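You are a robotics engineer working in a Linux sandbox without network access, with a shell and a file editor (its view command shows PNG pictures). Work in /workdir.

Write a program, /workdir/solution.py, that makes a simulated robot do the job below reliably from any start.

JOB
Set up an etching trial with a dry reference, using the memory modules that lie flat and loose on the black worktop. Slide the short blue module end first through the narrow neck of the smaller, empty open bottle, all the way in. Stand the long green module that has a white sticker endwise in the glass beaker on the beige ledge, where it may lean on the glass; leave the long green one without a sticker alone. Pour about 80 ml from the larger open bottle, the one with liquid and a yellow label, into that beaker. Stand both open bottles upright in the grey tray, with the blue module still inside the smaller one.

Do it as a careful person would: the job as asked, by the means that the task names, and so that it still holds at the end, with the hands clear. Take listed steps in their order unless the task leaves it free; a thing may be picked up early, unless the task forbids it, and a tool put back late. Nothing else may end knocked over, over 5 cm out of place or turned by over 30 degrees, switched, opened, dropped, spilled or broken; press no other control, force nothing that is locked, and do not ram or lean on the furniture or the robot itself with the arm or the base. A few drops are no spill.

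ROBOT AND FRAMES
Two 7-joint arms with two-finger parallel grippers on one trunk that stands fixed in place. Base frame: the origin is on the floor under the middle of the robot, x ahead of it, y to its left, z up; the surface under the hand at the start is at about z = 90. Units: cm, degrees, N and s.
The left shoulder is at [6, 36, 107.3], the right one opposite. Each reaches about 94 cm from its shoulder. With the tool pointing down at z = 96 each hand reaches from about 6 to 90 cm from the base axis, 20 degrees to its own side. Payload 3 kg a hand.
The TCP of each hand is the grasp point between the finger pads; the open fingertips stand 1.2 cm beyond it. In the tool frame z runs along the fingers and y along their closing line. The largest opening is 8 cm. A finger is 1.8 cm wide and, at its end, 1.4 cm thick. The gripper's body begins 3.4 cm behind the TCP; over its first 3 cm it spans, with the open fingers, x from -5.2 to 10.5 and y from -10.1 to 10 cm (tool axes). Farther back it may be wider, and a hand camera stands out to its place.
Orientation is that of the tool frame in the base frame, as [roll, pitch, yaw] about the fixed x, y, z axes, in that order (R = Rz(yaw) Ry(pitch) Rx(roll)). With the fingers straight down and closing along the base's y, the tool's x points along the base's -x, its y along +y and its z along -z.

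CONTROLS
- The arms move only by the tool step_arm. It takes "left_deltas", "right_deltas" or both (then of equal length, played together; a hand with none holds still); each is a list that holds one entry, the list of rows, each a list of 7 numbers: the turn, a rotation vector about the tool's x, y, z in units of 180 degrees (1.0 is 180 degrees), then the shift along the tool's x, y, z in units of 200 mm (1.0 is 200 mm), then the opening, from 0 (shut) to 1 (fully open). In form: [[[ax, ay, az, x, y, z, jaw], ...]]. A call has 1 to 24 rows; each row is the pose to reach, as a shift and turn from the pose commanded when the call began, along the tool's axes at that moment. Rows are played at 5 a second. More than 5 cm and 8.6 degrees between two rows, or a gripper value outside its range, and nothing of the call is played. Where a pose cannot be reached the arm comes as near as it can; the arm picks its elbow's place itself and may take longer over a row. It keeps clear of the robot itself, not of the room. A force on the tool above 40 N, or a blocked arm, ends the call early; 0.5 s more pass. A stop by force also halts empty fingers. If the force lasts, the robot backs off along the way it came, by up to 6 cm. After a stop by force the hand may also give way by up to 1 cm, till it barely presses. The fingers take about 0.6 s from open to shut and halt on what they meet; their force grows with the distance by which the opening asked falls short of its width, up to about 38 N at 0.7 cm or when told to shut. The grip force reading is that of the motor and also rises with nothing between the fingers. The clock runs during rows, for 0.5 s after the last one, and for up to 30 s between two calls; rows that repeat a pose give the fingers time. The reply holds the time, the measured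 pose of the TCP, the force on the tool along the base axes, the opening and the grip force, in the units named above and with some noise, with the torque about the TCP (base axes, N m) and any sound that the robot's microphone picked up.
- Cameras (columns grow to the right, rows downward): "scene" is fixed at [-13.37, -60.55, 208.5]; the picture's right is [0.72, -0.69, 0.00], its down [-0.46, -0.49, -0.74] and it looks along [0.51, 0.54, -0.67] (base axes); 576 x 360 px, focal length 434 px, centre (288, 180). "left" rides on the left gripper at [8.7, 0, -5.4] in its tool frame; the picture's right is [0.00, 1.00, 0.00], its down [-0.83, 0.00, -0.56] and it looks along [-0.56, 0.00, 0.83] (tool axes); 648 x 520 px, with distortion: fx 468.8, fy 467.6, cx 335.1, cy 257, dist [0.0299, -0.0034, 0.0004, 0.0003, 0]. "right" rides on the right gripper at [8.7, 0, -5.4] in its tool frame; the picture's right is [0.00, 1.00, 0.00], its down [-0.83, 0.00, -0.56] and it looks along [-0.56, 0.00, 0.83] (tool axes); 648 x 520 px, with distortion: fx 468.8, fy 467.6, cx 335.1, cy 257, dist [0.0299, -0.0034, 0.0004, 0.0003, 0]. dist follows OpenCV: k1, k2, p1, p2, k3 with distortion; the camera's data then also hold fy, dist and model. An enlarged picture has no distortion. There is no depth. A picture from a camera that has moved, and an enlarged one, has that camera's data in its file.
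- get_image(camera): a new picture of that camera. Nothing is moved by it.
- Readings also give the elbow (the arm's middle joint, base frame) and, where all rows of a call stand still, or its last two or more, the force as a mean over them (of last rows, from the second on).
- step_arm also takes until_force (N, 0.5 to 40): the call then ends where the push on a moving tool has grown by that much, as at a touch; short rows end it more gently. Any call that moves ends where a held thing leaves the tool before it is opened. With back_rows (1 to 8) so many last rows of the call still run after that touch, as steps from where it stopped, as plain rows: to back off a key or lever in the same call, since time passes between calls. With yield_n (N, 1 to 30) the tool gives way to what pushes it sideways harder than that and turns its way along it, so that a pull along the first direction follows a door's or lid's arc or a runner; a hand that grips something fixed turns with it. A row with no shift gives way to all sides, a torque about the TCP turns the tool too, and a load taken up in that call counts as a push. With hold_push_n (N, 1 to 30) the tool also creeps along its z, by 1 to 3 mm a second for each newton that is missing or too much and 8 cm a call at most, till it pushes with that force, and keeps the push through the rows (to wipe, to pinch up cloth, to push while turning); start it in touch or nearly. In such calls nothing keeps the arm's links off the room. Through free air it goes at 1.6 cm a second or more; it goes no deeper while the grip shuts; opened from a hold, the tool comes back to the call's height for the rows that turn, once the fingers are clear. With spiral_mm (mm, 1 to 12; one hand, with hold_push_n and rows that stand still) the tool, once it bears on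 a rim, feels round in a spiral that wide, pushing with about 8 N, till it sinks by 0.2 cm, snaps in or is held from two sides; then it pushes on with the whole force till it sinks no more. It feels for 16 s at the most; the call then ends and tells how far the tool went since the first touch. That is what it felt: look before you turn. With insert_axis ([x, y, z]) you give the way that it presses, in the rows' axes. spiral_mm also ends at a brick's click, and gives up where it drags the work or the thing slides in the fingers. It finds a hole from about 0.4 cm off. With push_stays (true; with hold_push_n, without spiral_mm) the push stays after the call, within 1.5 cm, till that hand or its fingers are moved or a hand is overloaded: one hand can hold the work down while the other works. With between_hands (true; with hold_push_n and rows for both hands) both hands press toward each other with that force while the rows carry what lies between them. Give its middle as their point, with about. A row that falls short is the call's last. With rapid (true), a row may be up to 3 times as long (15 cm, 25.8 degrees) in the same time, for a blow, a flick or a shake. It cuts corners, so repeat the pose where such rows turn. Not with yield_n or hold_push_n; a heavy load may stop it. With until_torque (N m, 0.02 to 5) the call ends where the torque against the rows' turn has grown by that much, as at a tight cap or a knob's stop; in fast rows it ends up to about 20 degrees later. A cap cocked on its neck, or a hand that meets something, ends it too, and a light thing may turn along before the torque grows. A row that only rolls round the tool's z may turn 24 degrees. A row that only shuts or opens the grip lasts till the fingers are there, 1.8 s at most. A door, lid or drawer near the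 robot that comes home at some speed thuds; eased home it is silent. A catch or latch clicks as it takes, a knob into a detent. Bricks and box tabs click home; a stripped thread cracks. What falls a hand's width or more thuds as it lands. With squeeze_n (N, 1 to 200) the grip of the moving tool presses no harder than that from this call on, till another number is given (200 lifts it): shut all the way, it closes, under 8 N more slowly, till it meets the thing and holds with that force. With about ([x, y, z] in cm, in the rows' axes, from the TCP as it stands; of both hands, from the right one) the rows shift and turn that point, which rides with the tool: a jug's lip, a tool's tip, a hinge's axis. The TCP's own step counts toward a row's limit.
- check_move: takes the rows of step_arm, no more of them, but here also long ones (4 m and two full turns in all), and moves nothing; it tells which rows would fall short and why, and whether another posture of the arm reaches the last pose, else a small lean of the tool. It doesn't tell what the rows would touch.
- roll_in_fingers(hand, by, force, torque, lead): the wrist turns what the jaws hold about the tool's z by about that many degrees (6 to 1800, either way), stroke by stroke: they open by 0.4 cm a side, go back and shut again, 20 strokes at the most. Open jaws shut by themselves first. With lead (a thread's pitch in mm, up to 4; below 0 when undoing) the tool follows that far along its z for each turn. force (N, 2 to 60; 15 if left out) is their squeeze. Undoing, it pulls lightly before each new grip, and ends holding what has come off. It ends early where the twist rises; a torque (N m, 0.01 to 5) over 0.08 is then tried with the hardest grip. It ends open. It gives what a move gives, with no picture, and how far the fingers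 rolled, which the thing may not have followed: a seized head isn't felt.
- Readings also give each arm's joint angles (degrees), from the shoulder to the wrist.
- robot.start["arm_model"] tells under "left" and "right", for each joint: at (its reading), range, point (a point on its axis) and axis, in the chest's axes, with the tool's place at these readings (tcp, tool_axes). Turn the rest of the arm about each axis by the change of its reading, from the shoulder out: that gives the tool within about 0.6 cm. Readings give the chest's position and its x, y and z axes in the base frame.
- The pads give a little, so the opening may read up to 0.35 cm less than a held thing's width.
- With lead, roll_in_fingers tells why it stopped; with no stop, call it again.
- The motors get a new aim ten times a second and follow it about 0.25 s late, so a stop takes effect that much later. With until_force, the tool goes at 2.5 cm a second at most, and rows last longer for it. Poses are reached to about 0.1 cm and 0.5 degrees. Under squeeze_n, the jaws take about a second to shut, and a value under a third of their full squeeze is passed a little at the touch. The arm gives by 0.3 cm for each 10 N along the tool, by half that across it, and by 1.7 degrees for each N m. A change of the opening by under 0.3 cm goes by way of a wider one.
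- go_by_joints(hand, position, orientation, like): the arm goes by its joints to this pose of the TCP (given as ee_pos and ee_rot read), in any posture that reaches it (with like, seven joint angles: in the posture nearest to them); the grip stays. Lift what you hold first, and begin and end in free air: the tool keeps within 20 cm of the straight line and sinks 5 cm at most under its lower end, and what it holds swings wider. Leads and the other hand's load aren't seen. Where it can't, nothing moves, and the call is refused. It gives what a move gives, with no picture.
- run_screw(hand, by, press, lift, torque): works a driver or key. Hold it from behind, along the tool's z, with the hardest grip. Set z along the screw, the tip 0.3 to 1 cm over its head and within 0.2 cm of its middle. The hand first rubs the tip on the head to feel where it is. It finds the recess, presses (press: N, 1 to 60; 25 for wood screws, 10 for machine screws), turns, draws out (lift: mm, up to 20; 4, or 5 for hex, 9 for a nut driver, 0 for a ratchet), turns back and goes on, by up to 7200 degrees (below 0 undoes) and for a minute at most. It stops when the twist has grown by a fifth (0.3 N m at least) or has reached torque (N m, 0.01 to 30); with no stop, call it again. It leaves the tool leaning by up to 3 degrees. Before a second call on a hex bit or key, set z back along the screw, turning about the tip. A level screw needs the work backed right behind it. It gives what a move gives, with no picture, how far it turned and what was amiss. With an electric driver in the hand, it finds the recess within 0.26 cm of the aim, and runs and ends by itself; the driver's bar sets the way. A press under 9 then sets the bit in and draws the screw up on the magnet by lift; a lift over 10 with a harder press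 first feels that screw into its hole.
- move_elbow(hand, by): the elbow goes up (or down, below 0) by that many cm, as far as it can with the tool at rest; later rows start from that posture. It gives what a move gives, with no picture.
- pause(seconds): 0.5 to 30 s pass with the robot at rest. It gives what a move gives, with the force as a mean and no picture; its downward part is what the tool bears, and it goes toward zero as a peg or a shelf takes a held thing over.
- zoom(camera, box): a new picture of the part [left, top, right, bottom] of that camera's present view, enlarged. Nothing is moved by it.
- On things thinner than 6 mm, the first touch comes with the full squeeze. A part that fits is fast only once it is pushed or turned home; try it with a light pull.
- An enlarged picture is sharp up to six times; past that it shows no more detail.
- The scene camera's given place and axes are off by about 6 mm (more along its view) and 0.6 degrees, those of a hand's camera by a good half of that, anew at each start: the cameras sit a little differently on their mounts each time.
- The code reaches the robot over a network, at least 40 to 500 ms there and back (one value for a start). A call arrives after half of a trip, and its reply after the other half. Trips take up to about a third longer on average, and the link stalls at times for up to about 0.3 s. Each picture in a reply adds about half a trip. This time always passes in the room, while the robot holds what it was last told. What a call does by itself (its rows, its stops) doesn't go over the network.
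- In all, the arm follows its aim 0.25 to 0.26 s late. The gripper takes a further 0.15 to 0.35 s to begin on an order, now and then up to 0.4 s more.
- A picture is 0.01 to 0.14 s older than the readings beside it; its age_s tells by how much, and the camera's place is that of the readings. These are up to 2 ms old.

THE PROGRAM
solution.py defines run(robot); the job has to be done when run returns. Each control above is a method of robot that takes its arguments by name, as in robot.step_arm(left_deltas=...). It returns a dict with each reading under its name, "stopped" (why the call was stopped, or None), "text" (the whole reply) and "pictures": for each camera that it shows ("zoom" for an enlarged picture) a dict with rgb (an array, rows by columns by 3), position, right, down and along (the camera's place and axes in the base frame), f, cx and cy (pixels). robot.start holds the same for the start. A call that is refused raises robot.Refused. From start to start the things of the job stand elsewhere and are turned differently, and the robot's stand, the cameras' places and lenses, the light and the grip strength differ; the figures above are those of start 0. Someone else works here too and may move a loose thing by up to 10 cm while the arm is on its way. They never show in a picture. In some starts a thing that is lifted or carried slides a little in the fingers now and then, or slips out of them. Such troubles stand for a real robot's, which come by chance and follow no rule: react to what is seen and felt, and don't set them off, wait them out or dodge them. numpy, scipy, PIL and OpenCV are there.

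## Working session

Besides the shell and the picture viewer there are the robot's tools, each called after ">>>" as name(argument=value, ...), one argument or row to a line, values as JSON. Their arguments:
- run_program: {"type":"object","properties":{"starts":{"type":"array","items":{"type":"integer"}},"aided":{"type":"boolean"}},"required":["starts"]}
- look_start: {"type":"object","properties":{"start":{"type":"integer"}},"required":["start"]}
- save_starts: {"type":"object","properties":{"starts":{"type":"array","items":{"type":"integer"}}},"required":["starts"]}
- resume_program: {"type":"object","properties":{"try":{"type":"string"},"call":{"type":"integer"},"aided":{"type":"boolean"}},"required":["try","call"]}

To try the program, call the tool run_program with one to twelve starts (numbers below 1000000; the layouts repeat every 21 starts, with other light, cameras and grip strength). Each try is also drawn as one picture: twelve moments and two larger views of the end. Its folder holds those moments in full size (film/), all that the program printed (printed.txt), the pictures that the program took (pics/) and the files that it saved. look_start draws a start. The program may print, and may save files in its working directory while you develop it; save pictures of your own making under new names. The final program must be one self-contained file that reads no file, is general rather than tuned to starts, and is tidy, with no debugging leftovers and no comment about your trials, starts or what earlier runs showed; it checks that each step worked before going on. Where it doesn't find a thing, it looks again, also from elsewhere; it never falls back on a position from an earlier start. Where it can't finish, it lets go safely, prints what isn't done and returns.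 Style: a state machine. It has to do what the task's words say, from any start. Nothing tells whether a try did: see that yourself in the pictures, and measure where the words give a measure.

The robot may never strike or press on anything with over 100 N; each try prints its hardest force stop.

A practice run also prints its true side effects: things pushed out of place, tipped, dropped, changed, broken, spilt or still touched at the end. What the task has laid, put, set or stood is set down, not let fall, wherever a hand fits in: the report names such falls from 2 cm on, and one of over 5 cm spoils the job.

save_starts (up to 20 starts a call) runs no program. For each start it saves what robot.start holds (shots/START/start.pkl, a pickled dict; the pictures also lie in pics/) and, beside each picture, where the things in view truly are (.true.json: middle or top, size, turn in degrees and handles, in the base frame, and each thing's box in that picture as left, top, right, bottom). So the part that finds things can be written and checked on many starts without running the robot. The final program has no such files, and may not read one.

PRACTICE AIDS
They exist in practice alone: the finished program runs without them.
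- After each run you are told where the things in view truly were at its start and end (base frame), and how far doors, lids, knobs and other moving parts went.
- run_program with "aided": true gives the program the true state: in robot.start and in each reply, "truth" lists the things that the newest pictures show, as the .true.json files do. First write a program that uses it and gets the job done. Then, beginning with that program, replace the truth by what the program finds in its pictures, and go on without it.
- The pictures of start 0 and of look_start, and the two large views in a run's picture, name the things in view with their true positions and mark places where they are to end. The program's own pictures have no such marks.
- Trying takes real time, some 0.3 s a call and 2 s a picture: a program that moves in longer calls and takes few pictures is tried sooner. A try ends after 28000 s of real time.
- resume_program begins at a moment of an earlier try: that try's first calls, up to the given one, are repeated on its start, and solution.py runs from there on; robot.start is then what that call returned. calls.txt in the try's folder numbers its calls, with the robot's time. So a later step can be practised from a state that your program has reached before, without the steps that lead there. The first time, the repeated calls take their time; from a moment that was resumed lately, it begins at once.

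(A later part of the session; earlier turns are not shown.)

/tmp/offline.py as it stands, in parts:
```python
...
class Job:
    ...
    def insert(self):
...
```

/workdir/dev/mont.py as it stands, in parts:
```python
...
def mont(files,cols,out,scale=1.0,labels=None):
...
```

```bash
cd /workdir; cat src/d_eye.py; cat dev/stub.py; cat dev/spy.py
```

```text
# ---------------------------------------------------------------- pictures

class View:
    """One picture of a hand camera, with the camera's true pose and what the robot itself hides."""

    def __init__(self, picture, camera, hiding=()):
        self.rgb = picture["rgb"]
        self.camera, self.position = camera, camera[:3, 3]
        self.focal = np.array([picture["f"], picture["fy"]])
        self.centre = np.array([picture["cx"], picture["cy"]]) - 0.5
        self.distortion = picture["dist"]
        self.blurred = {}
        self.free_depth = np.full(self.rgb.shape[:2], FAR, np.float32)
        for *centre, radius in sorted(hiding, key=lambda ball: -self.depth(ball[:3])):
            depth = self.depth(centre)
            if depth > max(radius, 0.7 * np.linalg.norm(centre - self.position)):
                cv2.circle(self.free_depth, self.project(centre).astype(int).tolist(),
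                           int(radius * self.focal[0] / depth), float(depth), -1)

    def depth(self, points):
        return (points - self.position) @ self.camera[:3, 2]

    def project(self, points):
        local = (points - self.position) @ self.camera[:3, :3]
        x, y = np.moveaxis(np.clip(local[..., :2] / np.maximum(local[..., 2:], 0.1), -1, 1), -1, 0)
        k1, k2, p1, p2, k3 = self.distortion
        r = x * x + y * y
        gain = 1 + r * (k1 + r * (k2 + r * k3))
        bent = x * gain + 2 * p1 * x * y + p2 * (r + 2 * x * x), y * gain + p1 * (r + 2 * y * y) + 2 * p2 * x * y
        return np.stack(bent, -1) * self.focal + self.centre

    def pixel_size(self, point):
        return np.linalg.norm(point - self.position) / self.focal[0]

    def levels(self, points, blur=0.6):
        """Log colour at a two-dimensional array of points; NaN where they are not seen."""
        blur = max(0.6, round(blur * 2) / 2)
        if blur not in self.blurred:
            self.blurred[blur] = np.log(cv2.GaussianBlur(self.rgb.astype(np.float32), (0, 0), blur) + 14)
        pixels = self.project(points).astype(np.float32)
        levels = cv2.remap(self.blurred[blur], pixels, None, cv2.INTER_LINEAR, borderMode=cv2.BORDER_REPLICATE)
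        levels[cv2.remap(self.free_depth, pixels, None, cv2.INTER_NEAREST) < np.abs(self.depth(points))] = np.nan
        return levels


def hiding_balls(arm, own):
    """The parts of the robot, and what it holds, that stand in the way of an arm's camera."""
    centres, radii = arm.other.chain.balls(arm.other.posture, arm.other.balls())
    balls = [np.c_[centres[0], radii * 0.9]]
    if own:
        fingers = [(x, side * (arm.opening / 2 + 0.7 + max(0, -z)), z, 0.75)
                   for x in (-0.4, 0.3) for side in (1, -1) for z in (0.6, 0, -0.8, -1.6)]
        balls.append(np.c_[apply(arm.T, np.array(fingers)[:, :3]), np.array(fingers)[:, 3]])
    return np.vstack(balls)


def take_view(arm, mask_fingers=True):
    picture = arm.robot.get_image(camera=arm.side)["pictures"][arm.side]
    given = pose(Rotation.from_matrix(np.column_stack([picture[axis] for axis in ("right", "down", "along")])).as_matrix(),
                 picture["position"])
    return View(picture, given @ arm.mount_error, hiding_balls(arm, mask_fingers))


# ---------------------------------------------------------------- edge patterns

RISE, STEP, DARK_LINE = range(3)   # brighter along the normal; a change either way; darker than both sides


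class Pattern:
    """What a thing looks like: points on its edges, each with a tangent, a normal and a kind of edge."""

    def __init__(self, parts, width, contrast):
        rows = np.vstack(parts)
        self.points, self.tangents, self.normals = rows[:, 0:3], rows[:, 3:6], rows[:, 6:9]
        self.kinds = rows[:, 9].astype(int)
        self.width = width          # how far to either side of an edge its two colours are compared
        self.contrast = contrast    # the log contrast that counts as a clear edge


def line(start, end, normal, kind, spacing):
    count = max(1, round(np.linalg.norm(np.subtract(end, start)) / spacing))
    points = np.linspace(start, end, 2 * count + 1)[1::2]
    return np.c_[points, np.tile([*unit(np.subtract(end, start)), *normal, kind], (count, 1))]


def rectangle(xs, ys, z, kind, spacing, outwards=1, corner=0.0):
    sides = [line((x, ys[0] + corner, z), (x, ys[1] - corner, z), (sign * outwards, 0, 0), kind, spacing)
             for x, sign in zip(xs, (-1, 1))]
    sides += [line((xs[0] + corner, y, z), (xs[1] - corner, y, z), (0, sign * outwards, 0), kind, spacing)
              for y, sign in zip(ys, (-1, 1))]
    return np.vstack(sides)


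def ring(radius, z, kind, count=32, outwards=1):
    return np.array([[*(heading(a) * radius + UP * z), *heading(a + 90), *(heading(a) * outwards), kind]
                     for a in np.arange(count) * 360 / count])


def module_pattern(name, chips, stickers):
    """The board's outline, its dark chips where no sticker covers them, and the white stickers."""
    length, width, _ = MODULES[name]
    edges = np.vstack([rectangle(xs, ys, 0.15, RISE, 0.8) for xs, ys in chips])
    for xs, ys in stickers:
        edges = edges[box_distance(edges[:, :2], np.array([xs[0], ys[0]]), np.array([xs[1], ys[1]])) > 0.12]
    labels = [rectangle(xs, ys, 0.15, RISE, 0.35, -1, 0.1) for xs, ys in stickers]
    outline = rectangle((-length / 2, length / 2), (-width / 2, width / 2), 0.04, STEP, 0.6)
    return Pattern([outline, edges, *labels], 0.07, 0.35)


def finger_pattern():
    """The borders between the open white fingers and their black pads, in the camera's frame."""
    parts = []
    for side in (1, -1):
        tip, heel, back, end = (np.array(point) * (1, side, 1) for point in FINGER_POINTS)
        parts += [line(tip, heel, (0, side, 0), RISE, 0.1), line(back, end, (0, side, 0), RISE, 0.15),
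                  line(tip - (0, side * 0.6, 0), tip + (0, side * 0.4, 0), (0, 0, 1), STEP, 0.2)]
    rows = np.vstack(parts)
    to_camera = inverse(CAMERA_MOUNT)
    rows[:, :3] = apply(to_camera, rows[:, :3])
    rows[:, 3:9] = (rows[:, 3:9].reshape(-1, 3) @ to_camera[:3, :3].T).reshape(-1, 6)
    return Pattern([rows], 0.04, 0.4)


FINGER_POINTS = [(0.9, 4.925, 0.98), (0.9, 4.952, -0.62), (0.7, 4.795, -0.62), (-0.5, 4.795, -0.62)]
BLUE_CHIPS = [((x - 0.53, x + 0.53), ys) for x in (-2.45, -0.81, 0.9, 2.46) for ys in ((0.41, 1.13), (-0.78, -0.05))]
GREEN_CHIPS = [((x - 0.51, x + 0.51), (-1.3, 0.88)) for x in (-5.5, -4.1, -2.7, -1.3, -0.05, 1.2, 2.6, 4.02, 5.44)]
PATTERNS = {
    "blue": module_pattern("blue", BLUE_CHIPS, [((-1.46, 1.17), (-1.02, 0.61))]),
    "green": module_pattern("green", GREEN_CHIPS, [((2.84, 5.58), (-1.02, 0.6)), ((-5.91, -5.31), (-1.1, 0.7))]),
    "sample": Pattern([ring(1.9, 9.35, DARK_LINE, 48), ring(2.15, 6.6, DARK_LINE, 24)], 0.22, 0.25),
    "etchant": Pattern([ring(1.9, 13.7, DARK_LINE, 48), ring(2.15, 11.0, DARK_LINE, 24)], 0.22, 0.25),
    "beaker": Pattern([ring(3.38, 9.5, DARK_LINE, 64), ring(2.42, 0.4, DARK_LINE, 24)], 0.25, 0.25),
    "tray": Pattern([rectangle((-9.5, 9.5), (-6.2, 6.2), 3.2, STEP, 1.2, corner=1),
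                     rectangle((-9.0, 9.0), (-5.7, 5.7), 3.2, STEP, 1.2, corner=1)], 0.14, 0.15),
}


def edge_contrast(behind, middle, ahead, kind):
    """How strongly the three colours across an edge show that kind of edge."""
    if kind == DARK_LINE:
        contrast = np.minimum(ahead, behind) - middle
    else:
        contrast = ahead - behind if kind == RISE else np.abs(ahead - behind)
    return np.maximum(np.maximum(contrast[..., 0], contrast[..., 1]), contrast[..., 2])


def snap_edges(pattern, T, view, reach):
    """For each edge point the offset to the best edge near it in the picture, and how clear that is."""
    points, normals = apply(T, pattern.points), pattern.normals @ T[:3, :3].T
    pixel = view.pixel_size(points.mean(0))
    width = max(pattern.width, pixel * (2.2 if DARK_LINE in pattern.kinds else 1.2))
    offsets = np.linspace(-reach, reach, 21)
    behind, middle, ahead = (view.levels(points[:, None] + (offsets + side)[:, None] * normals[:, None],
                                         0.4 * width / pixel) for side in (-width, 0, width))
    contrast = np.choose(pattern.kinds[:, None], [edge_contrast(behind, middle, ahead, kind) for kind in range(3)])
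    best = (np.nan_to_num(contrast) * np.exp(-0.5 * (offsets / reach) ** 2)).argmax(1)
    clearness = np.clip(contrast[np.arange(len(best)), best] / pattern.contrast, 0, 1)
    return offsets[best], clearness * (np.abs(offsets[best]) < reach)


Match = namedtuple("Match", "score pose")


def fit(pattern, start, views, spread, reaches):
    """Move a pattern onto the edges in the pictures.

    spread: how far the pose may be off along and about each of its own axes. The score is the
    mean clearness of the edges that are in view; it is lowered if less than half of them are.
    """
    scale = np.array(spread) * np.repeat([1, np.pi / 180], 3)
    change, T = np.zeros(6), start
    for reach in reaches:
        rows, misses, weights = [np.eye(6)], [-change], [np.ones(6)]
        for view in views:
            offsets, clearness = snap_edges(pattern, T, view, reach)
            rays = pattern.points + offsets[:, None] * pattern.normals - apply(inverse(T), view.position)
            across = np.cross(rays, pattern.tangents)
            across /= np.linalg.norm(across, axis=1, keepdims=True)
            noise = max(view.pixel_size(apply(T, pattern.points).mean(0)), reach / 4)
            rows.append(np.c_[across, np.cross(pattern.points, across)] * scale / noise)
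            misses.append(offsets * (across * pattern.normals).sum(1) / noise)
            weights.append(np.nan_to_num(clearness))
        rows, misses, weights, step = np.vstack(rows), np.concatenate(misses), np.concatenate(weights), np.zeros(6)
        for _ in range(4):
            trust = weights * np.r_[np.ones(6), 1 / (1 + (misses - rows @ step)[6:] ** 2)]
            step = np.linalg.solve(rows.T * trust @ rows, rows.T * trust @ misses)
        change = change + step
        T = start @ pose(Rotation.from_rotvec((change * scale)[3:]).as_matrix(), (change * scale)[:3])
    clearness = np.concatenate([snap_edges(pattern, T, view, max(0.06, view.pixel_size(T[:3, 3])))[1] for view in views])
    return Match(np.nansum(clearness) / max(np.isfinite(clearness).sum(), len(pattern.points) / 2), T)


def sweep(pattern, view, low, high, z, yaws, count=3):
    """Try a pattern at every place between two corners and at every yaw; return the best poses."""
    cell, directions = 0.16, 24
    margin = int(np.linalg.norm(pattern.points[:, :2], axis=1).max() / cell) + 2
    size = np.ceil((high - low) / cell).astype(int)
    grid = np.moveaxis(np.mgrid[-margin:size[0] + margin, -margin:size[1] + margin], 0, -1) * cell + low
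    pixel = view.pixel_size(np.r_[(low + high) / 2, z])
    width = max(pattern.width / cell, 1.5 if DARK_LINE in pattern.kinds else 0.8)
    heights = np.round(pattern.points[:, 2] * 2) / 2
    planes = {h: view.levels(np.dstack([grid, np.full(grid.shape[:2], z + h)]), 0.5 * cell / pixel) for h in set(heights)}
    responses = {}

    def response(height, direction, kind):
        if (height, direction, kind) not in responses:
            plane, (dx, dy, _) = planes[height], heading(direction * 360 / directions) * width
            behind, ahead = (cv2.warpAffine(plane, np.array([[1, 0, side * dy], [0, 1, side * dx]]), plane.shape[1::-1],
                                            borderMode=cv2.BORDER_REPLICATE) for side in (1, -1))
            contrast = np.nan_to_num(edge_contrast(behind, plane, ahead, kind)) / pattern.contrast
            responses[height, direction, kind] = np.clip(contrast, -0.5 * (kind == RISE), 1)
        return responses[height, direction, kind]

    best, best_yaw = np.zeros(size, np.float32), np.zeros(size)
    for yaw in yaws:
        corners = np.round(pattern.points @ spin(UP, yaw).T / cell).astype(int) + margin
        turned = np.round((bearing(pattern.normals.T) + yaw) * directions / 360).astype(int) % directions
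        total = np.zeros(size, np.float32)
        for (i, j, _), key in zip(corners, zip(heights, turned, pattern.kinds)):
            total += response(*key)[i:i + size[0], j:j + size[1]]
        best_yaw[total > best] = yaw
        best = np.maximum(best, total)
    peaks = np.argwhere((best == ndimage.maximum_filter(best, 7)) & (best > 0.15 * len(pattern.points)))
    peaks = sorted(peaks, key=lambda peak: -best[tuple(peak)])[:count]
    return [pose(spin(UP, best_yaw[tuple(peak)]), (*(low + peak * cell), z)) for peak in peaks]


SHAPES = dict.fromkeys(["blue","green","sample","etchant","beaker","tray"])
NAMES=dict(blue='laptop memory module',green='memory module',sample='sample bottle',etchant='etchant bottle',beaker='lab beaker',tray='laptop tray')
class SView: pass
def take_view(arm):
    v=SView(); p=snap(arm); v.position=(arm.T@CAMERA_MOUNT)[:3,3]; return v
def calibrate(arm,views): pass
def true_pose(name):
    t=SPY.truth[NAMES[name]]; c=np.array(t['centre'],float)
    if name in GLASS: return pose(position=[c[0],c[1],t['foot_top_z'][0]])
    if name=='tray': return pose(spin(UP,t['yaw']),[c[0],c[1],TABLE])
    return pose(spin(UP,t['yaw']),c)
def find_corner(views): return np.array(SPY.truth['column stand']['centre'][:2])-[98.9,21.9]+[63.2,-43.5]
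def find_all(names,views,room): return {n:true_pose(n) for n in names if NAMES[n] in SPY.truth}
def find_near(name,view,known): return true_pose(name)
def find_in_hand(arm,view): arm.check_grip(); return arm.grip
def crowding(room,name,grasp): return 0 if grasp[1,2]>0 else 6


import pickle, time, sys, builtins, traceback, os
OFFLINE='solution.py' not in sys._getframe().f_code.co_filename
LOG=sys.stdout if OFFLINE else open('log.txt','w')
def print(*a): builtins.print(*a,file=LOG,flush=True)
np.set_printoptions(precision=2, suppress=True, linewidth=200)
SPY=None; JOB=None; STATE=['']
class Spy:
    def __init__(s, robot): s.r=robot; s.start=robot.start; s.Refused=robot.Refused; s.n=0; s.truth={}; s.note(robot.start); s.t0=time.time()
    def note(s,r):
        t=r.get('truth') or []
        if isinstance(t,dict): t=t['things']
        for x in t:
            if 'centre' in x and 'size' in x:
                n=x['name']
                if n=='memory module':
                    if x['size'][1]<3.1:
                        if x['tilt']<45: s.truth['plain']=x
                        continue
                    if x['tilt']==90 and x['yaw']==-116: continue
                s.truth[n]=x
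    def __getattr__(s,name):
        def f(**k):
            t=time.time(); s.n+=1; r=getattr(s.r,name)(**k); s.note(r)
            h='left' if ('left_deltas' in k or k.get('hand')=='left') else 'right'
            ex={a:b for a,b in k.items() if a not in('left_deltas','right_deltas','position','orientation','like','hand')}
            if name=='pause': print(' ',s.n,name,ex,'t',r['clock'],'L',r['left_mean force'],r['left_opening'],'R',r['right_mean force'],r['right_opening'],'real %.1f'%(time.time()-t))
            elif 'clock' in r: print(' ',s.n,name[:4],h[0],ex or '','t',r['clock'],'STOP '+r['stopped'] if r['stopped'] else '',r[h+'_ee_pos'],'F',r[h+'_contact_force'],'open',r[h+'_opening'],'q',np.round(r[h+'_joint angles']).astype(int).tolist(),[l for l in r['text'].split('\n') if 'sound' in l or 'hear' in l or 'short' in l] or '')
            else:
                side=k['camera']; arm=getattr(JOB,side); p=dict(r['pictures'][side if name=='get_image' else 'zoom'])
                if not OFFLINE:
                    p.update(T={a.side:a.T for a in JOB.arms},q={a.side:a.posture for a in JOB.arms},side=side,opening=arm.opening,truth=dict(s.truth),state=STATE[0],
                         grips={a.side:a.grip and tuple(a.grip) for a in JOB.arms},things=dict(JOB.room.things),corner=JOB.room.corner,left=len(JOB.todo),mount=arm.mount_error)
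                    os.makedirs('v',exist_ok=True); fn='v/%03d_%s_%s'%(s.n,STATE[0],side[0]); cv2.imwrite(fn+'.png',p.pop('rgb')[...,::-1]); pickle.dump(p,open(fn+'.pkl','wb'))
                print(' ',s.n,name,side)
            return r
        return f
def snap(arm): return arm.robot.get_image(camera=arm.side)
def _wrap(name):
    f=getattr(Job,name)
    def g(self):
        STATE[0]=name; print('==',name,'real %.0f'%(time.time()-SPY.t0)); return f(self)
    setattr(Job,name,g)
for _s in State:
    if _s is not State.DONE: _wrap(_s.name.lower())
def run(robot):
    global SPY,JOB
    SPY=Spy(robot); JOB=Job(SPY)
    try: JOB.run()
    except Exception: print(traceback.format_exc())
    print('END real %.0f'%(time.time()-SPY.t0))
```

```bash
cd /workdir; cat src/e_job.py
```

```text
# ---------------------------------------------------------------- grasps and placings

BITE = {"blue": 0.7, "green": 1.1}   # from a module's end to where the fingers' lower corner meets it
MODULE_OPENING = 4.6
LEAN = 20                            # of the green module in the beaker


def camera_at(eye, target, roll):
    """The tool pose whose camera looks from the eye at the target."""
    along = unit(target - eye)
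    return pose(spin(along, roll) @ axes(along, (0.01, 1, 0.01)), eye) @ inverse(CAMERA_MOUNT)


def module_grasp(name, module, end, tilt):
    """Fingers on the long edges near one end of a flat module, tilted towards its free end."""
    free = 0 if end > 0 else 180
    rotation = axes(slope(free, tilt - 90), slope(free, tilt))
    corner = -heading(free) * (MODULES[name][0] / 2 - BITE[name]) - UP * 0.1
    return module @ pose(rotation, corner - rotation @ (-FINGER_HALF_WIDTH, 0, FINGER_TIP))


def end_down(grip, position, facing, lean=0):
    """The tool pose that has a held module's free end at the position, pointing down."""
    end = -np.sign(inverse(grip.pose)[0, 3])
    free_end = grip.pose @ pose(np.diag([end, end, 1]), (end * MODULES[grip.name][0] / 2, 0, 0))
    return pose(axes(slope(facing, -lean), -UP), position) @ inverse(free_end)


def insertion_options(room, grip):
    """The camera is to look along the ledge, so that it sees the rim against a plain ground."""
    rim = room.place("sample") + UP * GLASS["sample"].height
    return [Option(2 * abs(heading(facing)[0]), [end_down(grip, rim + UP * h, facing) for h in (2.5, -4.7)], facing)
            for facing in range(0, 360, 15)]


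def standing_options(room, grip, away):
    """The module is to lean about towards the heading given, away from the side that is poured from."""
    floor = room.place("beaker") + UP * GLASS_FLOOR
    options = []
    for facing, side in product(range(0, 360, 15), (1, -1)):
        towards = heading(facing) * side
        off = abs(wrap(bearing(towards) - away))
        if off <= 100:
            poses = [end_down(grip, floor + UP * 11, facing), end_down(grip, floor + UP * 4, facing),
                     end_down(grip, floor + UP * 0.7 - towards, facing, side * LEAN)]
            options.append(Option((off / 50) ** 2, poses))
    return options


def bottle_grasps(name, bottle, to_pour):
    """Round the body from the side to pour, else round the neck from above."""
    glass, options = GLASS[name], []
    height, short, pitches = (7.0, 0.7, (20, 30, 12)) if to_pour else (glass.height - 1.0, 0, (90, 70, 50))
    for (rank, pitch), yaw in product(enumerate(pitches), range(0, 360, 15 if to_pour else 30)):
        grasp = pose(axes(slope(yaw, -pitch), slope(yaw, 90 - pitch)), bottle + UP * height - heading(yaw) * short)
        above = shifted(grasp, UP * (glass.height - height + 3))
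        options.append(Option(rank * 0.7, [shifted(above, UP * 2 - heading(yaw) * 2), above, grasp]))
    return options


def pour_pose(grip, beaker, way, twist, tilt):
    """The tool pose that has the bottle tilted towards a heading, with its lip close over the beaker."""
    bottle, tilting = GLASS[grip.name], spin(heading(way + 90), tilt)
    tilts = (0, 30, 50, 70, 80)
    lip = (beaker + UP * np.interp(tilt, tilts, (16.2, 15.2, 14.2, 12.6, 12.0))
           - heading(way) * np.interp(tilt, tilts, (7.8, 4.8, 2.7, 1.2, 0.7)))
    foot = lip - tilting @ (heading(way) * bottle.neck + UP * bottle.height)
    turn = spin(UP, way + twist - bearing(inverse(grip.pose)[:3, 2]))
    return pose(tilting @ turn, foot) @ inverse(grip.pose)


def pour_options(room, grip, tool):
    beaker, options = room.place("beaker"), []
    for turn, twist in product(range(-90, 91, 15), range(-90, 91, 30)):
        way = bearing(tool[:3, 2]) + turn - twist
        options.append(Option(abs(turn) / 90 + abs(twist) / 120,
                              [pour_pose(grip, beaker, way, twist, tilt) for tilt in (0, 30, 50, 70, 80, 90, 98)],
                              (way, twist)))
    return options


def setting_options(grip, tool, spots):
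    """An upright bottle comes down on one of the spots, each given with its cost."""
    rotation = (tool @ grip.pose)[:3, :3]
    upright = spin(UP, bearing(rotation[:, 0]))
    options = []
    for (cost, spot), turn in product(spots, range(-150, 151, 15)):
        down = pose(spin(UP, turn) @ upright, spot) @ inverse(grip.pose)
        options.append(Option(cost + abs(turn) / 120, [shifted(down, UP * 5.2), shifted(down, UP * 1.2)]))
    return options


def tray_spots(room, name, arm):
    """A place at each end of the tray; the end on the arm's own side is the first choice."""
    spots = [apply(room.things["tray"], (side * (7.4 - GLASS[name].radius), 0, 0.2)) for side in (1, -1)]
    spots.sort(key=lambda spot: np.linalg.norm(spot - arm.chain.shoulder) - np.linalg.norm(spot - arm.other.chain.shoulder))
    return list(zip((0, 1.5), spots))


def in_tray(room, name):
    local = apply(inverse(room.things["tray"]), room.place(name))
    return (np.abs(local[:2]) < TRAY[:2] / 2 - GLASS[name].radius).all()


# ---------------------------------------------------------------- the state machine

POUR_ML = 80
NEWTONS_PER_ML = 0.0098
ML_PER_DEGREE = 8.7   # what the large bottle gives for each degree of tilt, once it flows
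TRIES = 5


class State(Enum):
    ORIENT = auto()
    SURVEY = auto()
    PICK_MODULE = auto()
    INSERT = auto()
    STAND = auto()
    PICK_BOTTLE = auto()
    POUR = auto()
    STOW = auto()
    CHECK = auto()
    RECOVER = auto()
    GIVE_UP = auto()
    DONE = auto()


Step = namedtuple("Step", "words thing target pick use")
STEPS = (
    Step("the blue module into the small bottle", "blue", "sample", State.PICK_MODULE, State.INSERT),
    Step("the green module into the beaker", "green", "beaker", State.PICK_MODULE, State.STAND),
    Step(f"{POUR_ML} ml into the beaker", "etchant", "beaker", State.PICK_BOTTLE, State.POUR),
    Step("the large bottle into the tray", "etchant", "tray", State.PICK_BOTTLE, State.STOW),
    Step("the small bottle into the tray", "sample", "tray", State.PICK_BOTTLE, State.STOW),
)


class Job:
    """Each state is a method that does its part, checks it and returns the next state."""

    def __init__(self, robot):
        self.room = Room()
        self.left, self.right = self.arms = [Arm(robot, side, self.room) for side in ("left", "right")]
        self.left.other, self.right.other = self.right, self.left
        self.todo = list(STEPS)
        self.oriented = False
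        self.troubles = Counter()
        self.full_weight = None
        self.poured = 0.0

    def run(self):
        state = State.ORIENT
        while state is not State.DONE:
            try:
                state = getattr(self, state.name.lower())()
            except Trouble as trouble:
                print(f"{state.name}: {trouble}")
                self.troubles[len(self.todo)] += 1
                state = State.RECOVER if self.troubles[len(self.todo)] < TRIES else State.GIVE_UP

    @property
    def step(self):
        return self.todo[0]

    @property
    def holder(self):
        return next((arm for arm in self.arms if arm.grip), None)

    def step_done(self):
        print(f"Done: {self.todo.pop(0).words}.")
        if not self.todo:
            return State.CHECK
        return self.step.use if self.holder else State.SURVEY

    # ---- looking

    def loose_things(self):
        """What stands or lies about on its own."""
        inside = [step.thing for step in STEPS[:2] if step not in self.todo]
        held = [self.holder.grip.name] if self.holder else []
        return [name for name in SHAPES if name not in inside + held]

    def note(self, name, T):
        """Record where a thing is, and move the module in it along. Returns how far it has moved."""
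        shift = T[:3, 3] - self.room.things.get(name, T)[:3, 3]
        if name == "beaker" and STEPS[1] not in self.todo:
            self.room.things["green"] = shifted(self.room.things["green"], shift)
        self.room.things[name] = T
        return shift

    def look_again(self, name, view, tolerance=1.5):
        """Refine a thing's place from a new picture. Returns the correction, which has to be small."""
        known = self.room.things[name]
        T = find_near(name, view, known)
        if T is None:
            raise Trouble(f"the {name} is not where it was")
        shift = self.note(name, T)
        if np.linalg.norm(shift) > tolerance or (name not in GLASS and gap(known, T)[1] > 8):
            raise Trouble(f"the {name} has been moved")
        return shift

    def view_from_above(self, arm, x, y):
        options = [Option(back / 5 + down / 5, [camera_at(np.array([x - back, y, TABLE + 58 - down]),
                                                          np.array([x, y, TABLE]), roll)])
                   for back, down, roll in product((0, 6, 12), (0, 6), (0, 180))]
        return [take_view(arm)] if arm.go(options) else []

    def aim_at(self, arm, target, avoid=()):
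        """Bring an arm's camera to a new place with a free view of the target. Tells whether it could."""
        centres, radii = arm.other.occupied()
        options = []
        for towards, rise in product(range(0, 360, 30), (45, 60, 75)):
            eye = target + slope(towards, rise) * 38
            free = (np.linalg.norm(np.linspace(target, eye, 20)[3:, None] - centres, axis=-1) - radii).min()
            if free > 0 and all(np.linalg.norm(eye - view.position) > 18 for view in avoid):
                cost = max(0, 7 - free) / 2 + abs(rise - 60) / 30
                options += [Option(cost, [camera_at(eye, target, roll)]) for roll in range(0, 360, 90)]
        return arm.go(options) is not None

    def search(self, name):
        """Look for a thing from other places: where it was, then along the ledge and the worktop."""
        x, y = self.room.corner
        targets = [np.array([x + dx, y + dy, TABLE]) for dx in ((8, -16) if name in MODULES else (-16, 8))
                   for dy in (40, 15, 65, 90)]
        if name in self.room.things:
            targets[:0] = [self.room.place(name) * (1, 1, 0) + UP * TABLE] * 2
        views = []
        for target in targets:
            arm = self.holder.other if self.holder else self.by_distance(target)[0]
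            if not self.holder:
                arm.other.park()
            if self.aim_at(arm, target, views[-1:]):
                views.append(take_view(arm))
                if name in self.note_all(views[-1:]):
                    return
        raise Trouble(f"the {name} was not found")

    def note_all(self, views):
        found = find_all(self.loose_things(), views, self.room)
        for name, T in found.items():
            self.note(name, T)
        return found

    def overview(self):
        x, y = self.room.corner
        views = []
        for arm, dy in ((self.left, 66), (self.right, 22)):
            if not arm.grip:
                views += self.view_from_above(arm, x - 14, y + dy)
        return views

    # ---- handling

    def by_distance(self, point):
        return sorted(self.arms, key=lambda arm: np.linalg.norm(point - arm.chain.shoulder))

    def reach_for(self, arms, options, opening, can_go_on):
        """Bring the first arm that can do it over a grasp from which the step can be carried out."""
        name = self.step.thing

        def accept(plan):
            thing = self.room.things.pop(name)
            good = can_go_on(arm, Grip(name, inverse(plan.poses[-1]) @ thing), plan.postures[-1])
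            self.room.things[name] = thing
            return good

        for arm in arms:
            arm.other.park()
            option = arm.go(options, opening, [name], accept)
            if option:
                arm.asked_opening = opening
                return arm, option
        raise Trouble(f"there is no way to take the {name}")

    def placing_options(self, arm, grip, tool=None):
        use = self.step.use
        if use is State.INSERT:
            return insertion_options(self.room, grip)
        if use is State.STAND:
            return standing_options(self.room, grip, bearing(self.room.place("beaker") - self.left.chain.shoulder))
        if use is State.POUR:
            return pour_options(self.room, grip, tool)
        return setting_options(grip, tool, tray_spots(self.room, grip.name, arm))

    def carry(self, arm, plan):
        """Carry a bottle while the other hand's camera watches the target. Returns the target's correction."""
        target = self.step.target
        arm.claim(plan)
        if not self.aim_at(arm.other, self.room.place(target) + UP * 4):
            raise Trouble(f"there is no view of the {target}")
        shift = self.look_again(target, take_view(arm.other))
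        path = densify([arm.T] + plan.poses, 1, 4)[1:]
        for leg in np.array_split(path, int(np.ceil(len(path) / 18))):
            arm.follow([shifted(T, shift) for T in leg], speed=6, turn_rate=20)
            shift = shift + self.look_again(target, take_view(arm.other))
        return shift

    def set_down(self, arm, poses, opening):
        """Lower what is held till it stands, let go and rise."""
        arm.follow(poses, speed=4)
        if not arm.feel(-UP * 2.5, 2.5):
            raise Trouble(f"the {arm.grip.name} found nothing to stand on")
        arm.release(opening)
        arm.follow([shifted(arm.T, UP * 4)], speed=4)
        arm.rise()

    def put_back(self, arm):
        """Return what an arm holds to where it was taken from."""
        if arm.grip.name in MODULES:
            option = arm.go([Option(0, [shifted(arm.origin @ inverse(arm.grip.pose), UP)])])
        else:
            plan = arm.carry_plan(arm.posture, setting_options(arm.grip, arm.T, [(0, arm.origin[:3, 3])]), arm.grip)
            option = plan and plan.option
            if plan:
                arm.follow(plan.poses, speed=6, turn_rate=20)
        if not option:
            raise Trouble(f"there is no way to put the {arm.grip.name} back")
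        self.set_down(arm, option.poses, min(FULL_OPENING, arm.opening + 2))

    # ---- states

    def orient(self):
        """Find the hood, and how each camera sits on its hand."""
        views = []
        for x, y in ((40, 24), (38, 34), (46, 14)):
            for arm in self.arms:
                views += self.view_from_above(arm, x, y * arm.outwards)
            for arm in self.arms:
                calibrate(arm, views)
            corner = find_corner(views)
            if corner is not None:
                self.room.corner, self.oriented = corner, True
                self.note_all(views)
                return State.SURVEY
        raise Trouble("the ledge was not found")

    def survey(self):
        """See where everything is now; search for what the next step needs."""
        seen = self.note_all(self.overview())
        for name in self.loose_things():
            needed = name in (self.step.thing, self.step.target) or (name in GLASS and name not in self.room.things)
            if needed and name not in seen:
                self.search(name)
        return self.step.use if self.holder else self.step.pick

    def pick_module(self):
        name, target = self.step.thing, self.step.target
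        module, options = self.room.things[name], []
        for end, tilt in product((1, -1), range(25, 51, 5)):
            grasp = module_grasp(name, module, end, tilt)
            cost = abs(tilt - 45) / 10 + crowding(self.room, name, grasp)
            options.append(Option(cost, [shifted(grasp, UP * 10), grasp], (end, tilt)))
        arm, option = self.reach_for(
            self.arms[::-1], options, MODULE_OPENING,
            lambda arm, grip, _: any(arm.plans(self.placing_options(arm, grip), tool_balls(3, grip), [target])))
        for height in (8, 3, 0.6):
            self.look_again(name, take_view(arm))
            arm.follow([shifted(module_grasp(name, self.room.things[name], *option.note), UP * height)])
        if not arm.feel(-UP * 1.4, 2.0, 0.04):
            raise Trouble(f"nothing was felt beside the {name} module")
        arm.take(name, MODULES[name][1])
        arm.follow([shifted(arm.T, UP * 2)], speed=2)
        arm.grip = find_in_hand(arm, take_view(arm))
        return self.step.use

    def insert(self):
        arm = self.holder
        arm.other.park()
        option = arm.go(insertion_options(self.room, arm.grip), ignore=["sample"])
        if not option:
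            raise Trouble("there is no way to the small bottle's neck")
        rim = UP * GLASS["sample"].height
        arm.follow(option.poses[:1])
        for height in (1.2, 0.6, 0.5):
            view = take_view(arm)
            arm.grip = find_in_hand(arm, view)
            self.look_again("sample", view)
            arm.follow([end_down(arm.grip, self.room.place("sample") + rim + UP * height, option.note)], speed=3)
        start = arm.T[2, 3]
        arm.feel(-UP * 5.8, 1.5, 0.06)
        if start - arm.T[2, 3] < 4.2:
            raise Trouble("the blue module caught on the neck")
        arm.release(MODULE_OPENING)
        del self.room.things["blue"]
        arm.follow([shifted(arm.T, UP * 3)], speed=3)
        take_view(arm)
        arm.rise()
        return self.step_done()

    def stand(self):
        arm = self.holder
        arm.other.park()
        option = arm.go(self.placing_options(arm, arm.grip), ignore=["beaker"])
        if not option:
            raise Trouble("there is no way to the beaker")
        if not self.aim_at(arm.other, self.room.place("beaker") + UP * 6):
            raise Trouble("there is no view of the beaker")
        planned = arm.grip
        arm.grip = find_in_hand(arm, take_view(arm))
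        shift = self.look_again("beaker", take_view(arm.other))
        poses = [shifted(T @ planned.pose @ inverse(arm.grip.pose), shift) for T in option.poses]
        arm.follow(poses[:1])
        shift = self.look_again("beaker", take_view(arm.other))
        arm.follow([shifted(T, shift) for T in poses], speed=4, until_force=4)
        self.set_down(arm, [arm.T], MODULE_OPENING)
        take_view(arm.other)
        return self.step_done()

    def pick_bottle(self):
        name, to_pour = self.step.thing, self.step.use is State.POUR
        bottle = self.room.place(name)
        arm, option = self.reach_for(
            self.by_distance(bottle), bottle_grasps(name, bottle, to_pour), FULL_OPENING,
            lambda arm, grip, posture: arm.carry_plan(
                posture, self.placing_options(arm, grip, arm.chain.tool(posture)), grip))
        arm.follow(option.poses[:1])
        shift = self.look_again(name, take_view(arm))
        arm.follow([shifted(option.poses[1], shift)], speed=4)
        shift = shift + self.look_again(name, take_view(arm))
        arm.follow([shifted(T, shift) for T in option.poses[1:]], speed=4, until_force=4)
        arm.take(name, 2 * (GLASS[name].radius if to_pour else GLASS[name].neck))
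        arm.follow([shifted(arm.T, UP * 2)], speed=2)
        arm.check_grip()
        return self.step.use

    def pour(self):
        """Tilt in steps, and weigh after each what has left the bottle."""
        arm = self.holder
        arm.other.park()
        plan = arm.carry_plan(arm.posture, pour_options(self.room, arm.grip, arm.T), arm.grip)
        if not plan:
            raise Trouble("there is no way to pour")
        if self.full_weight is None:
            self.full_weight = arm.weigh(30)
        self.carry(arm, plan)

        def tilted(*tilts):
            return [pour_pose(arm.grip, self.room.place("beaker"), *plan.option.note, tilt) for tilt in tilts]

        try:
            arm.follow(tilted(0, 30, 50, 70), speed=6, turn_rate=15)
            self.look_again("beaker", take_view(arm.other))
            tilt = 87
            while tilt < 98:
                arm.follow(tilted(tilt), turn_rate=8)
                arm.weigh(5)
                self.poured = (self.full_weight - arm.weigh(20)) / NEWTONS_PER_ML
                print(f"At {tilt:.1f} degrees {self.poured:.0f} ml have been poured.")
                take_view(arm.other)
                if self.poured > POUR_ML - 8:
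                    break
                tilt += min(POUR_ML - self.poured, 40) / ML_PER_DEGREE
        finally:
            arm.follow(tilted(80, 70, 50, 30, 0), speed=8, turn_rate=20)
        if self.poured <= POUR_ML - 8:
            raise Trouble(f"only {self.poured:.0f} ml came out")
        return self.step_done()

    def stow(self):
        arm, name = self.holder, self.step.thing
        arm.other.park()
        plan = arm.carry_plan(arm.posture, self.placing_options(arm, arm.grip, arm.T), arm.grip)
        if not plan:
            self.put_back(arm)
            return State.SURVEY
        shift = self.carry(arm, plan)
        self.set_down(arm, [shifted(T, shift) for T in plan.option.poses], FULL_OPENING)
        take_view(arm.other)
        return self.step_done()

    def check(self):
        self.note_all(self.overview())
        print("The job is done.")
        return State.DONE

    def recover(self):
        for arm in self.arms:
            if arm.grip and arm.opening < 2:
                arm.release(MODULE_OPENING)
            if not (arm.grip and arm.grip.name in GLASS):
                arm.rise()
        return State.SURVEY if self.oriented else State.ORIENT

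    def give_up(self):
        print("Not done:", "; ".join(step.words for step in self.todo) or "the last check")
        return State.DONE


def run(robot):
    Job(robot).run()
```

```bash
cd /workdir; cat dev/ev.py dev/data.py dev/fake.py dev/t1.py dev/mont.py dev/level.py; cat /tmp/g.py; ls runs runs/013_start0/v | head -120 | tr '\n' ' '
```

```text
import sys,glob,pickle,json,time; sys.path.insert(0,'/workdir/dev')
src=''.join(open('/workdir/'+f).read() for f in 'src/a_core.py src/b_arm.py src/c_move.py src/d_eye.py'.split())
open('/tmp/eye_all.py','w').write(src); exec(compile(src,'/tmp/eye_all.py','exec'))
from data import pic,num
from mont import mont
np.set_printoptions(precision=2, suppress=True, linewidth=200)
NAMES=dict(blue='laptop memory module',green='memory module',sample='sample bottle',etchant='etchant bottle',beaker='lab beaker',tray='laptop tray')
def given(p): return pose(Rotation.from_matrix(np.column_stack([p[a] for a in ("right","down","along")])).as_matrix(),p["position"])
def draw(view,pats,scale=1,crop=None):
    im=cv2.resize(view.rgb[...,::-1],None,fx=scale,fy=scale,interpolation=cv2.INTER_CUBIC); allp=[]
    for pat,T in pats:
        uv=(view.project(apply(T,pat.points))+.5)*scale; allp.append(uv)
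        for u in uv: cv2.circle(im,(int(u[0]*16-8),int(u[1]*16-8)),16,(0,0,255),-1,cv2.LINE_AA,4)
    if crop:
        c=np.vstack(allp).mean(0).astype(int); im=cv2.getRectSubPix(im,(crop,crop),(float(c[0]),float(c[1])))
    return im
import re,os
_cal={}
def mount_error(p):
    run=re.search(r'runs/([^/]+)',p['file']).group(1); side=side_of(p); key=(run.split('_')[1],side)
    if key not in _cal:
        if 'mount' in p and np.abs(p['mount']-np.eye(4)).max()>0: return p['mount']
        n=key[0][5:]; f=f'/workdir/shots/{n}/start.pkl'
        v=View(pickle.load(open(f,'rb'))['pictures'][side],np.eye(4)); P=finger_pattern()
        m=max((fit(P,pose(position=(0,0,z)),[v],[.3,.3,.5,.35,.35,.35],(.7,.4,.2,.1,.06)) for z in (-1,-.5,0,.5,1)),key=lambda m:m.score)
        _cal[key]=inverse(m.pose)
    return _cal[key]
def side_of(p): return p.get('side') or min(p['T'],key=lambda s:np.linalg.norm(p['T'][s][:3,3]-p['position']))
_start=pickle.load(open('/workdir/shots/0/start.pkl','rb'))
class FA:
    def __init__(s,p,side):
        s.T=p['T'][side]; s.opening=p['opening'] if side==side_of(p) else 8; s.chain=Chain(_start,side); s.side=side
        s.posture=p['q'][side] if 'q' in p else np.array([0,0,0,10,0,0,0.]); g=p.get('grips',{}).get(side); s.grip=g and Grip(*g)
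    def balls(s): return tool_balls(s.opening,s.grip)
def arm_of(p):
    side=side_of(p); a=FA(p,side); a.other=FA(p,'left' if side=='right' else 'right'); return a
def view(p,own=True): return View(p,given(p)@mount_error(p),hiding_balls(arm_of(p),own))
def true_pose(p,name):
    t=p['truth'][NAMES[name]]; c=np.array(t['centre'],float)
    if name in GLASS:
        b=heading(t['yaw'])*0
        if name=='beaker': c=c-heading(t['yaw'])*(-0.13)*0
        return pose(position=[c[0],c[1],t['foot_top_z'][0]])
    if name=='tray': return pose(spin(UP,t['yaw']),[c[0],c[1],TABLE])
    return pose(spin(UP,t['yaw']+(180 if name=='green' else 0)),c)
def true_corner(p): return np.array(p['truth']['column stand']['centre'][:2])-[98.9,21.9]+[63.2,-43.5]
import glob,pickle,cv2,numpy as np
def pic(f):
    f=f[:-4] if f.endswith(('.png','.pkl')) else f
    p=pickle.load(open(f+'.pkl','rb'))
    if 'rgb' not in p: p['rgb']=cv2.imread(f+'.png')[...,::-1].copy()
    p['file']=f; return p
def num(run,n): return pic(glob.glob(f'/workdir/runs/{run}/v/{n:03d}_*.png')[0])
"""Kinematic stand-in for the robot, for checking plans offline."""
import pickle, json, numpy as np
from scipy.spatial.transform import Rotation
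class Fake:
    class Refused(Exception): pass
    def __init__(s,ns,start,jitter=None):
        s.ns=ns; s.start=pickle.load(open(f'/workdir/shots/{start}/start.pkl','rb'))
        s.things=[]
        for c in ('scene','left','right'):
            t=json.load(open(f'/workdir/shots/{start}/pics/000_{c}.true.json')); s.things+=t['things'] if isinstance(t,dict) else t
        s.start['truth']=s.things
        s.chain={h:ns['Chain'](s.start,h) for h in('left','right')}; s.q={h:np.array(s.start[h+'_joint angles']) for h in s.chain}; s.open={h:8. for h in s.chain}; s.t=0; s.poured=0
    def reply(s,stopped=None):
        r=dict(stopped=stopped,text='',clock=round(s.t,1))
        for h in s.chain:
            T=s.chain[h].tool(s.q[h]); r.update({h+'_ee_pos':T[:3,3].round(2).tolist(),h+'_ee_rot':Rotation.from_matrix(T[:3,:3]).as_euler('xyz',degrees=True).tolist(),h+'_joint angles':s.q[h].tolist(),h+'_opening':s.open[h],h+'_contact_force':[0,0,0],h+'_mean force':[0,0,-3.4+s.poured*.0098],h+'_grasp_force':0})
        return r
    def go_by_joints(s,hand,like,**k): s.q[hand]=np.array(like); s.t+=2; return s.reply()
    def pause(s,seconds): s.t+=seconds; return s.reply()
    def get_image(s,camera): return dict(pictures={camera:{}})
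    def step_arm(s,**k):
        job=s.ns['JOB']; stopped=None
        for h in s.chain:
            if h+'_deltas' in k:
                rows=k[h+'_deltas'][0]; assert 1<=len(rows)<=24; T=s.chain[h].tool(s.q[h]); P=[T@s.ns['pose'](Rotation.from_rotvec(np.array(r[:3])*np.pi).as_matrix(),np.array(r[3:6])*20) for r in rows]
                for A,B in zip([T]+P,P):
                    d,a=s.ns['gap'](A,B); assert d<=5 and a<=8.6,(d,a)
                if k.get('until_force') in (2.0,2.5): P=P[:11]; stopped='touch'
                q=s.chain[h].track(s.q[h],P); assert q is not None,'stall'; s.q[h]=q[-1]; s.t+=len(rows)/5+.5
                arm=getattr(job,h)
                if rows[-1][6]>0:
                    s.open[h]=rows[-1][6]*8
                    for n in ('etchant','sample'):
                        if n in job.room.things:
                            t=s.ns['SPY'].truth[s.ns['NAMES'][n]]; t['centre'][:2]=job.room.place(n)[:2].tolist()
                elif not arm.grip: s.open[h]={'blue':2.9,'green':3.05}.get(job.step.thing,7.0 if job.step.use.name=='POUR' else 3.9)
                else:
                    if arm.grip.name=='etchant': s.poured=max(s.poured,(np.degrees(np.arccos(min(1,(P[-1]@arm.grip.pose)[2,2])))-81.8)*8.7)
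        return s.reply(stopped)
import sys,time,io,contextlib; sys.path.insert(0,'/workdir/dev')
from fake import Fake
import numpy as np
src=''.join(open('/workdir/'+f).read() for f in 'src/a_core.py src/b_arm.py src/c_move.py dev/stub.py src/e_job.py dev/spy.py'.split())
open('/tmp/offline.py','w').write(src)
def load():
    ns={}; exec(compile(src,'/tmp/offline.py','exec'),ns); return ns
def one(n,verbose=False,edit=None):
    ns=load(); out=[]; full=[]
    def pr(*a):
        l=' '.join(str(x) for x in a); full.append(l)
        if l.startswith('=='):
            if a[1] not in('survey','orient','check'): out.append('|'+a[1][:6])
        elif not l.startswith(' ') and not l.startswith('Done') and not l.startswith('At '): out.append('<'+l[:400]+'>')
    ns['print']=pr
    claim=ns['Arm'].claim
    def cl(self,plan):
        if len(plan.option.poses)>1:
            T=plan.option.poses[-1 if ns['STATE'][0]!='pour' else 0]; c=self.clearance(plan.postures,self.balls(),['sample','beaker','etchant']).min()
            h=(plan.poses[0]@self.grip.pose)[2,3]-90 if self.grip and self.grip.name in ns['GLASS'] else None
            out.append('%s c%.1f y%d p%d%s%s s%d'%(self.side[0],plan.option.cost,ns['bearing'](T[:3,2] if T[2,2]>-.99 else T[:3,0]),np.degrees(np.arcsin(-T[2,2].clip(-1,1))).round(),' tw%d'%plan.option.note[1] if ns['STATE'][0]=='pour' else '',' h%.0f'%h if h else '',self.chain.slack(plan.postures).min()))
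        claim(self,plan)
    ns['Arm'].claim=cl
    f=Fake(ns,n)
    if edit: edit(f)
    ns['run'](f)
    print(n,' '.join(out),'go',sum('go_b' in l for l in full))
    if verbose: print('\n'.join(full))
    return ns
if __name__=='__main__':
    for n in sys.argv[1:]:
        if n!='v': one(int(n),'v' in sys.argv)
import cv2,numpy as np,sys
def mont(files,cols,out,scale=1.0,labels=None):
    ims=[cv2.imread(f) if isinstance(f,str) else f for f in files]
    h=max(i.shape[0] for i in ims); w=max(i.shape[1] for i in ims)
    rows=(len(ims)+cols-1)//cols
    M=np.zeros((rows*h,cols*w,3),np.uint8)
    for k,i in enumerate(ims):
        i=i.copy()
        if labels: cv2.putText(i,str(labels[k]),(5,20),0,0.7,(0,0,255),2)
        M[k//cols*h:k//cols*h+i.shape[0],k%cols*w:k%cols*w+i.shape[1]]=i
    if scale!=1: M=cv2.resize(M,None,fx=scale,fy=scale,interpolation=cv2.INTER_AREA if scale<1 else cv2.INTER_CUBIC)
    cv2.imwrite(out,M)
if __name__=='__main__':
    for c in ['left','right','scene']:
        for j,r in enumerate([range(0,6),range(6,12),range(12,18),range(18,24)]):
            mont([f'shots/{s}/pics/000_{c}.png' for s in r],3,f'viz/{c}{j}.png',1,list(r))
import sys,pickle,numpy as np,cv2; sys.path.insert(0,'/workdir/dev')
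from ortho import project
def unwrap(p,bk,r=3.35,s=80,span=80):
    d=p['position']-bk; a0=np.arctan2(d[1],d[0])
    A,Z=np.meshgrid(a0+np.radians(np.linspace(-span,span,500)),np.arange(6,-.3,-1/s))
    P=bk+np.stack([r*np.cos(A),r*np.sin(A),Z],-1); uv=project(p,P).astype(np.float32)-.5
    im=cv2.remap(p['rgb'][...,::-1].copy(),uv[...,0],uv[...,1],cv2.INTER_CUBIC)
    for z in np.arange(0,6,.5):
        y=int(round((6-z)*s)); cv2.line(im,(0,y),(25,y),(0,0,255),1); cv2.line(im,(245,y),(255,y),(0,0,255),1); cv2.putText(im,str(z),(2,y-2),0,.4,(255,0,0),1)
    return im
if __name__=='__main__':
    from mont import mont
    bk=np.array([58.4,2.9,90])
    mont([unwrap(pickle.load(open(f'/workdir/runs/{n}.pkl','rb')),bk) for n in ['009_start0/side77','009_start0/sideend','010_start0/sideend','010_start0/level']],4,'/workdir/viz/a.png')
import sys; sys.path.insert(0,'dev')
from ev import *
p=pic('runs/009_start0/side70'); print({k:v for k,v in p.items() if k not in('rgb','truth','T')}, p['rgb'].shape); print(inverse(p['T']['right'])@given(p))
def find_corner(views):
    step=.25
    xs,ys=np.arange(35,115,step),np.arange(-85,45,step)
    grid=np.dstack([*np.meshgrid(xs,ys,indexing='ij'),np.full((len(xs),len(ys)),TABLE)])
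    ground=np.array([v.levels(grid,1.5)[...,0] for v in views])
    def darkening(levels,least):
        drop=np.clip((levels[:,:-8]-levels[:,8:])/.7,-1,1)
        clear=np.nansum(drop,(0,2))/np.maximum(np.isfinite(drop).sum((0,2)),least/step)
        top=np.flatnonzero(clear>.93*clear.max()); top=top[np.abs(top-clear.argmax())<10]
        return top.mean()+4,clear.max()
    i,a=darkening(ground,30)
    j,b=darkening(ground[:,int(i)+8:int(i)+72,:int(60/step)].transpose(0,2,1),8)
    return np.array([xs[0]+i*step,ys[0]+j*step]),a,b
for s in list(range(24))+[42]:
    st=pickle.load(open(f'shots/{s}/start.pkl','rb')); vs=[]
    for side in ('left','right'):
        p=dict(st['pictures'][side],file=f'runs/x_start{s}/a',side=side); vs.append(View(p,given(p)@mount_error(p)))
    t=json.load(open(f'shots/{s}/pics/000_scene.true.json')); t=t['things'] if isinstance(t,dict) else t
    c=true_corner(dict(truth={x['name']:x for x in t})); e,a,b=find_corner(vs); print(s,e-c,'%.2f %.2f'%(a,b),end=' | ')
ims=[]
for s in (1,3,7,9):
    p=pic(f'runs/011_start{s}/tray'); v=view(p); ims.append(draw(v,[(PATTERNS['tray'],true_pose(p,'tray'))],2,700))
mont(ims,2,'viz/a.png')
runs: 002_start1 004_start0 005_start0 006_start0 007_start0 008_start0 009_start0 010_start0 011_start1 011_start10 011_start11 011_start12 011_start2 011_start3 011_start4 011_start5 011_start6 011_start7 011_start8 011_start9 012_start6 013_start0  runs/013_start0/v: 007_orient_l.pkl 007_orient_l.png 010_orient_r.pkl 010_orient_r.png 015_survey_l.pkl 015_survey_l.png 018_survey_r.pkl 018_survey_r.png 024_pick_module_r.pkl 024_pick_module_r.png 026_pick_module_r.pkl 026_pick_module_r.png 028_pick_module_r.pkl 028_pick_module_r.png 033_pick_module_r.pkl 033_pick_module_r.png 040_insert_r.pkl 040_insert_r.png 042_insert_r.pkl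 042_insert_r.png 044_insert_r.pkl 044_insert_r.png 052_insert_r.pkl 052_insert_r.png 055_survey_l.pkl 055_survey_l.png 060_survey_r.pkl 060_survey_r.png 066_pick_module_r.pkl 066_pick_module_r.png 068_pick_module_r.pkl 068_pick_module_r.png 070_pick_module_r.pkl 070_pick_module_r.png 075_pick_module_r.pkl 075_pick_module_r.png 084_stand_r.pkl 084_stand_r.png 085_stand_l.pkl 085_stand_l.png 087_stand_l.pkl 087_stand_l.png 093_stand_l.pkl 093_stand_l.png 097_survey_l.pkl 097_survey_l.png 102_survey_r.pkl 102_survey_r.png 108_pick_bottle_l.pkl 108_pick_bottle_l.png 110_pick_bottle_l.pkl 110_pick_bottle_l.png 117_pour_r.pkl 117_pour_r.png 119_pour_r.pkl 119_pour_r.png 121_pour_r.pkl 121_pour_r.png 123_pour_r.pkl 123_pour_r.png 127_pour_r.pkl 127_pour_r.png 131_pour_r.pkl 131_pour_r.png 139_stow_r.pkl 139_stow_r.png 141_stow_r.pkl 141_stow_r.png 143_stow_r.pkl 143_stow_r.png 149_stow_r.pkl 149_stow_r.png 153_survey_l.pkl 153_survey_l.png 155_survey_r.pkl 155_survey_r.png 159_pick_bottle_r.pkl 159_pick_bottle_r.png 161_pick_bottle_r.pkl 161_pick_bottle_r.png 167_stow_l.pkl 167_stow_l.png 169_stow_l.pkl 169_stow_l.png 171_stow_l.pkl 171_stow_l.png 177_stow_l.pkl 177_stow_l.png 179_check_l.pkl 179_check_l.png 181_check_r.pkl 181_check_r.png 
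```

View /workdir/start0/pics/000_scene.png

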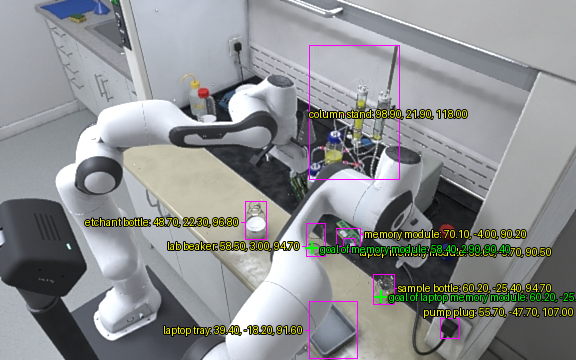

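```bash
cd /workdir; python -c "
import sys,glob; sys.path.insert(0,'dev')
from mont import mont
f=sorted(glob.glob('runs/013_start0/v/*.png'))
mont(f[:12],4,'viz/a.png',.72,[x.split('/')[-1][:-4] for x in f[:12]])
g=[x for x in f[12:] if int(x.split('/')[-1][:3]) in (66,70,75,84,85,93,108,110,117,131,139,149,159,161,177,181)]
mont(g,4,'viz/b.png',.72,[x.split('/')[-1][:-4] for x in g])
"
```

```text
(no output)
```

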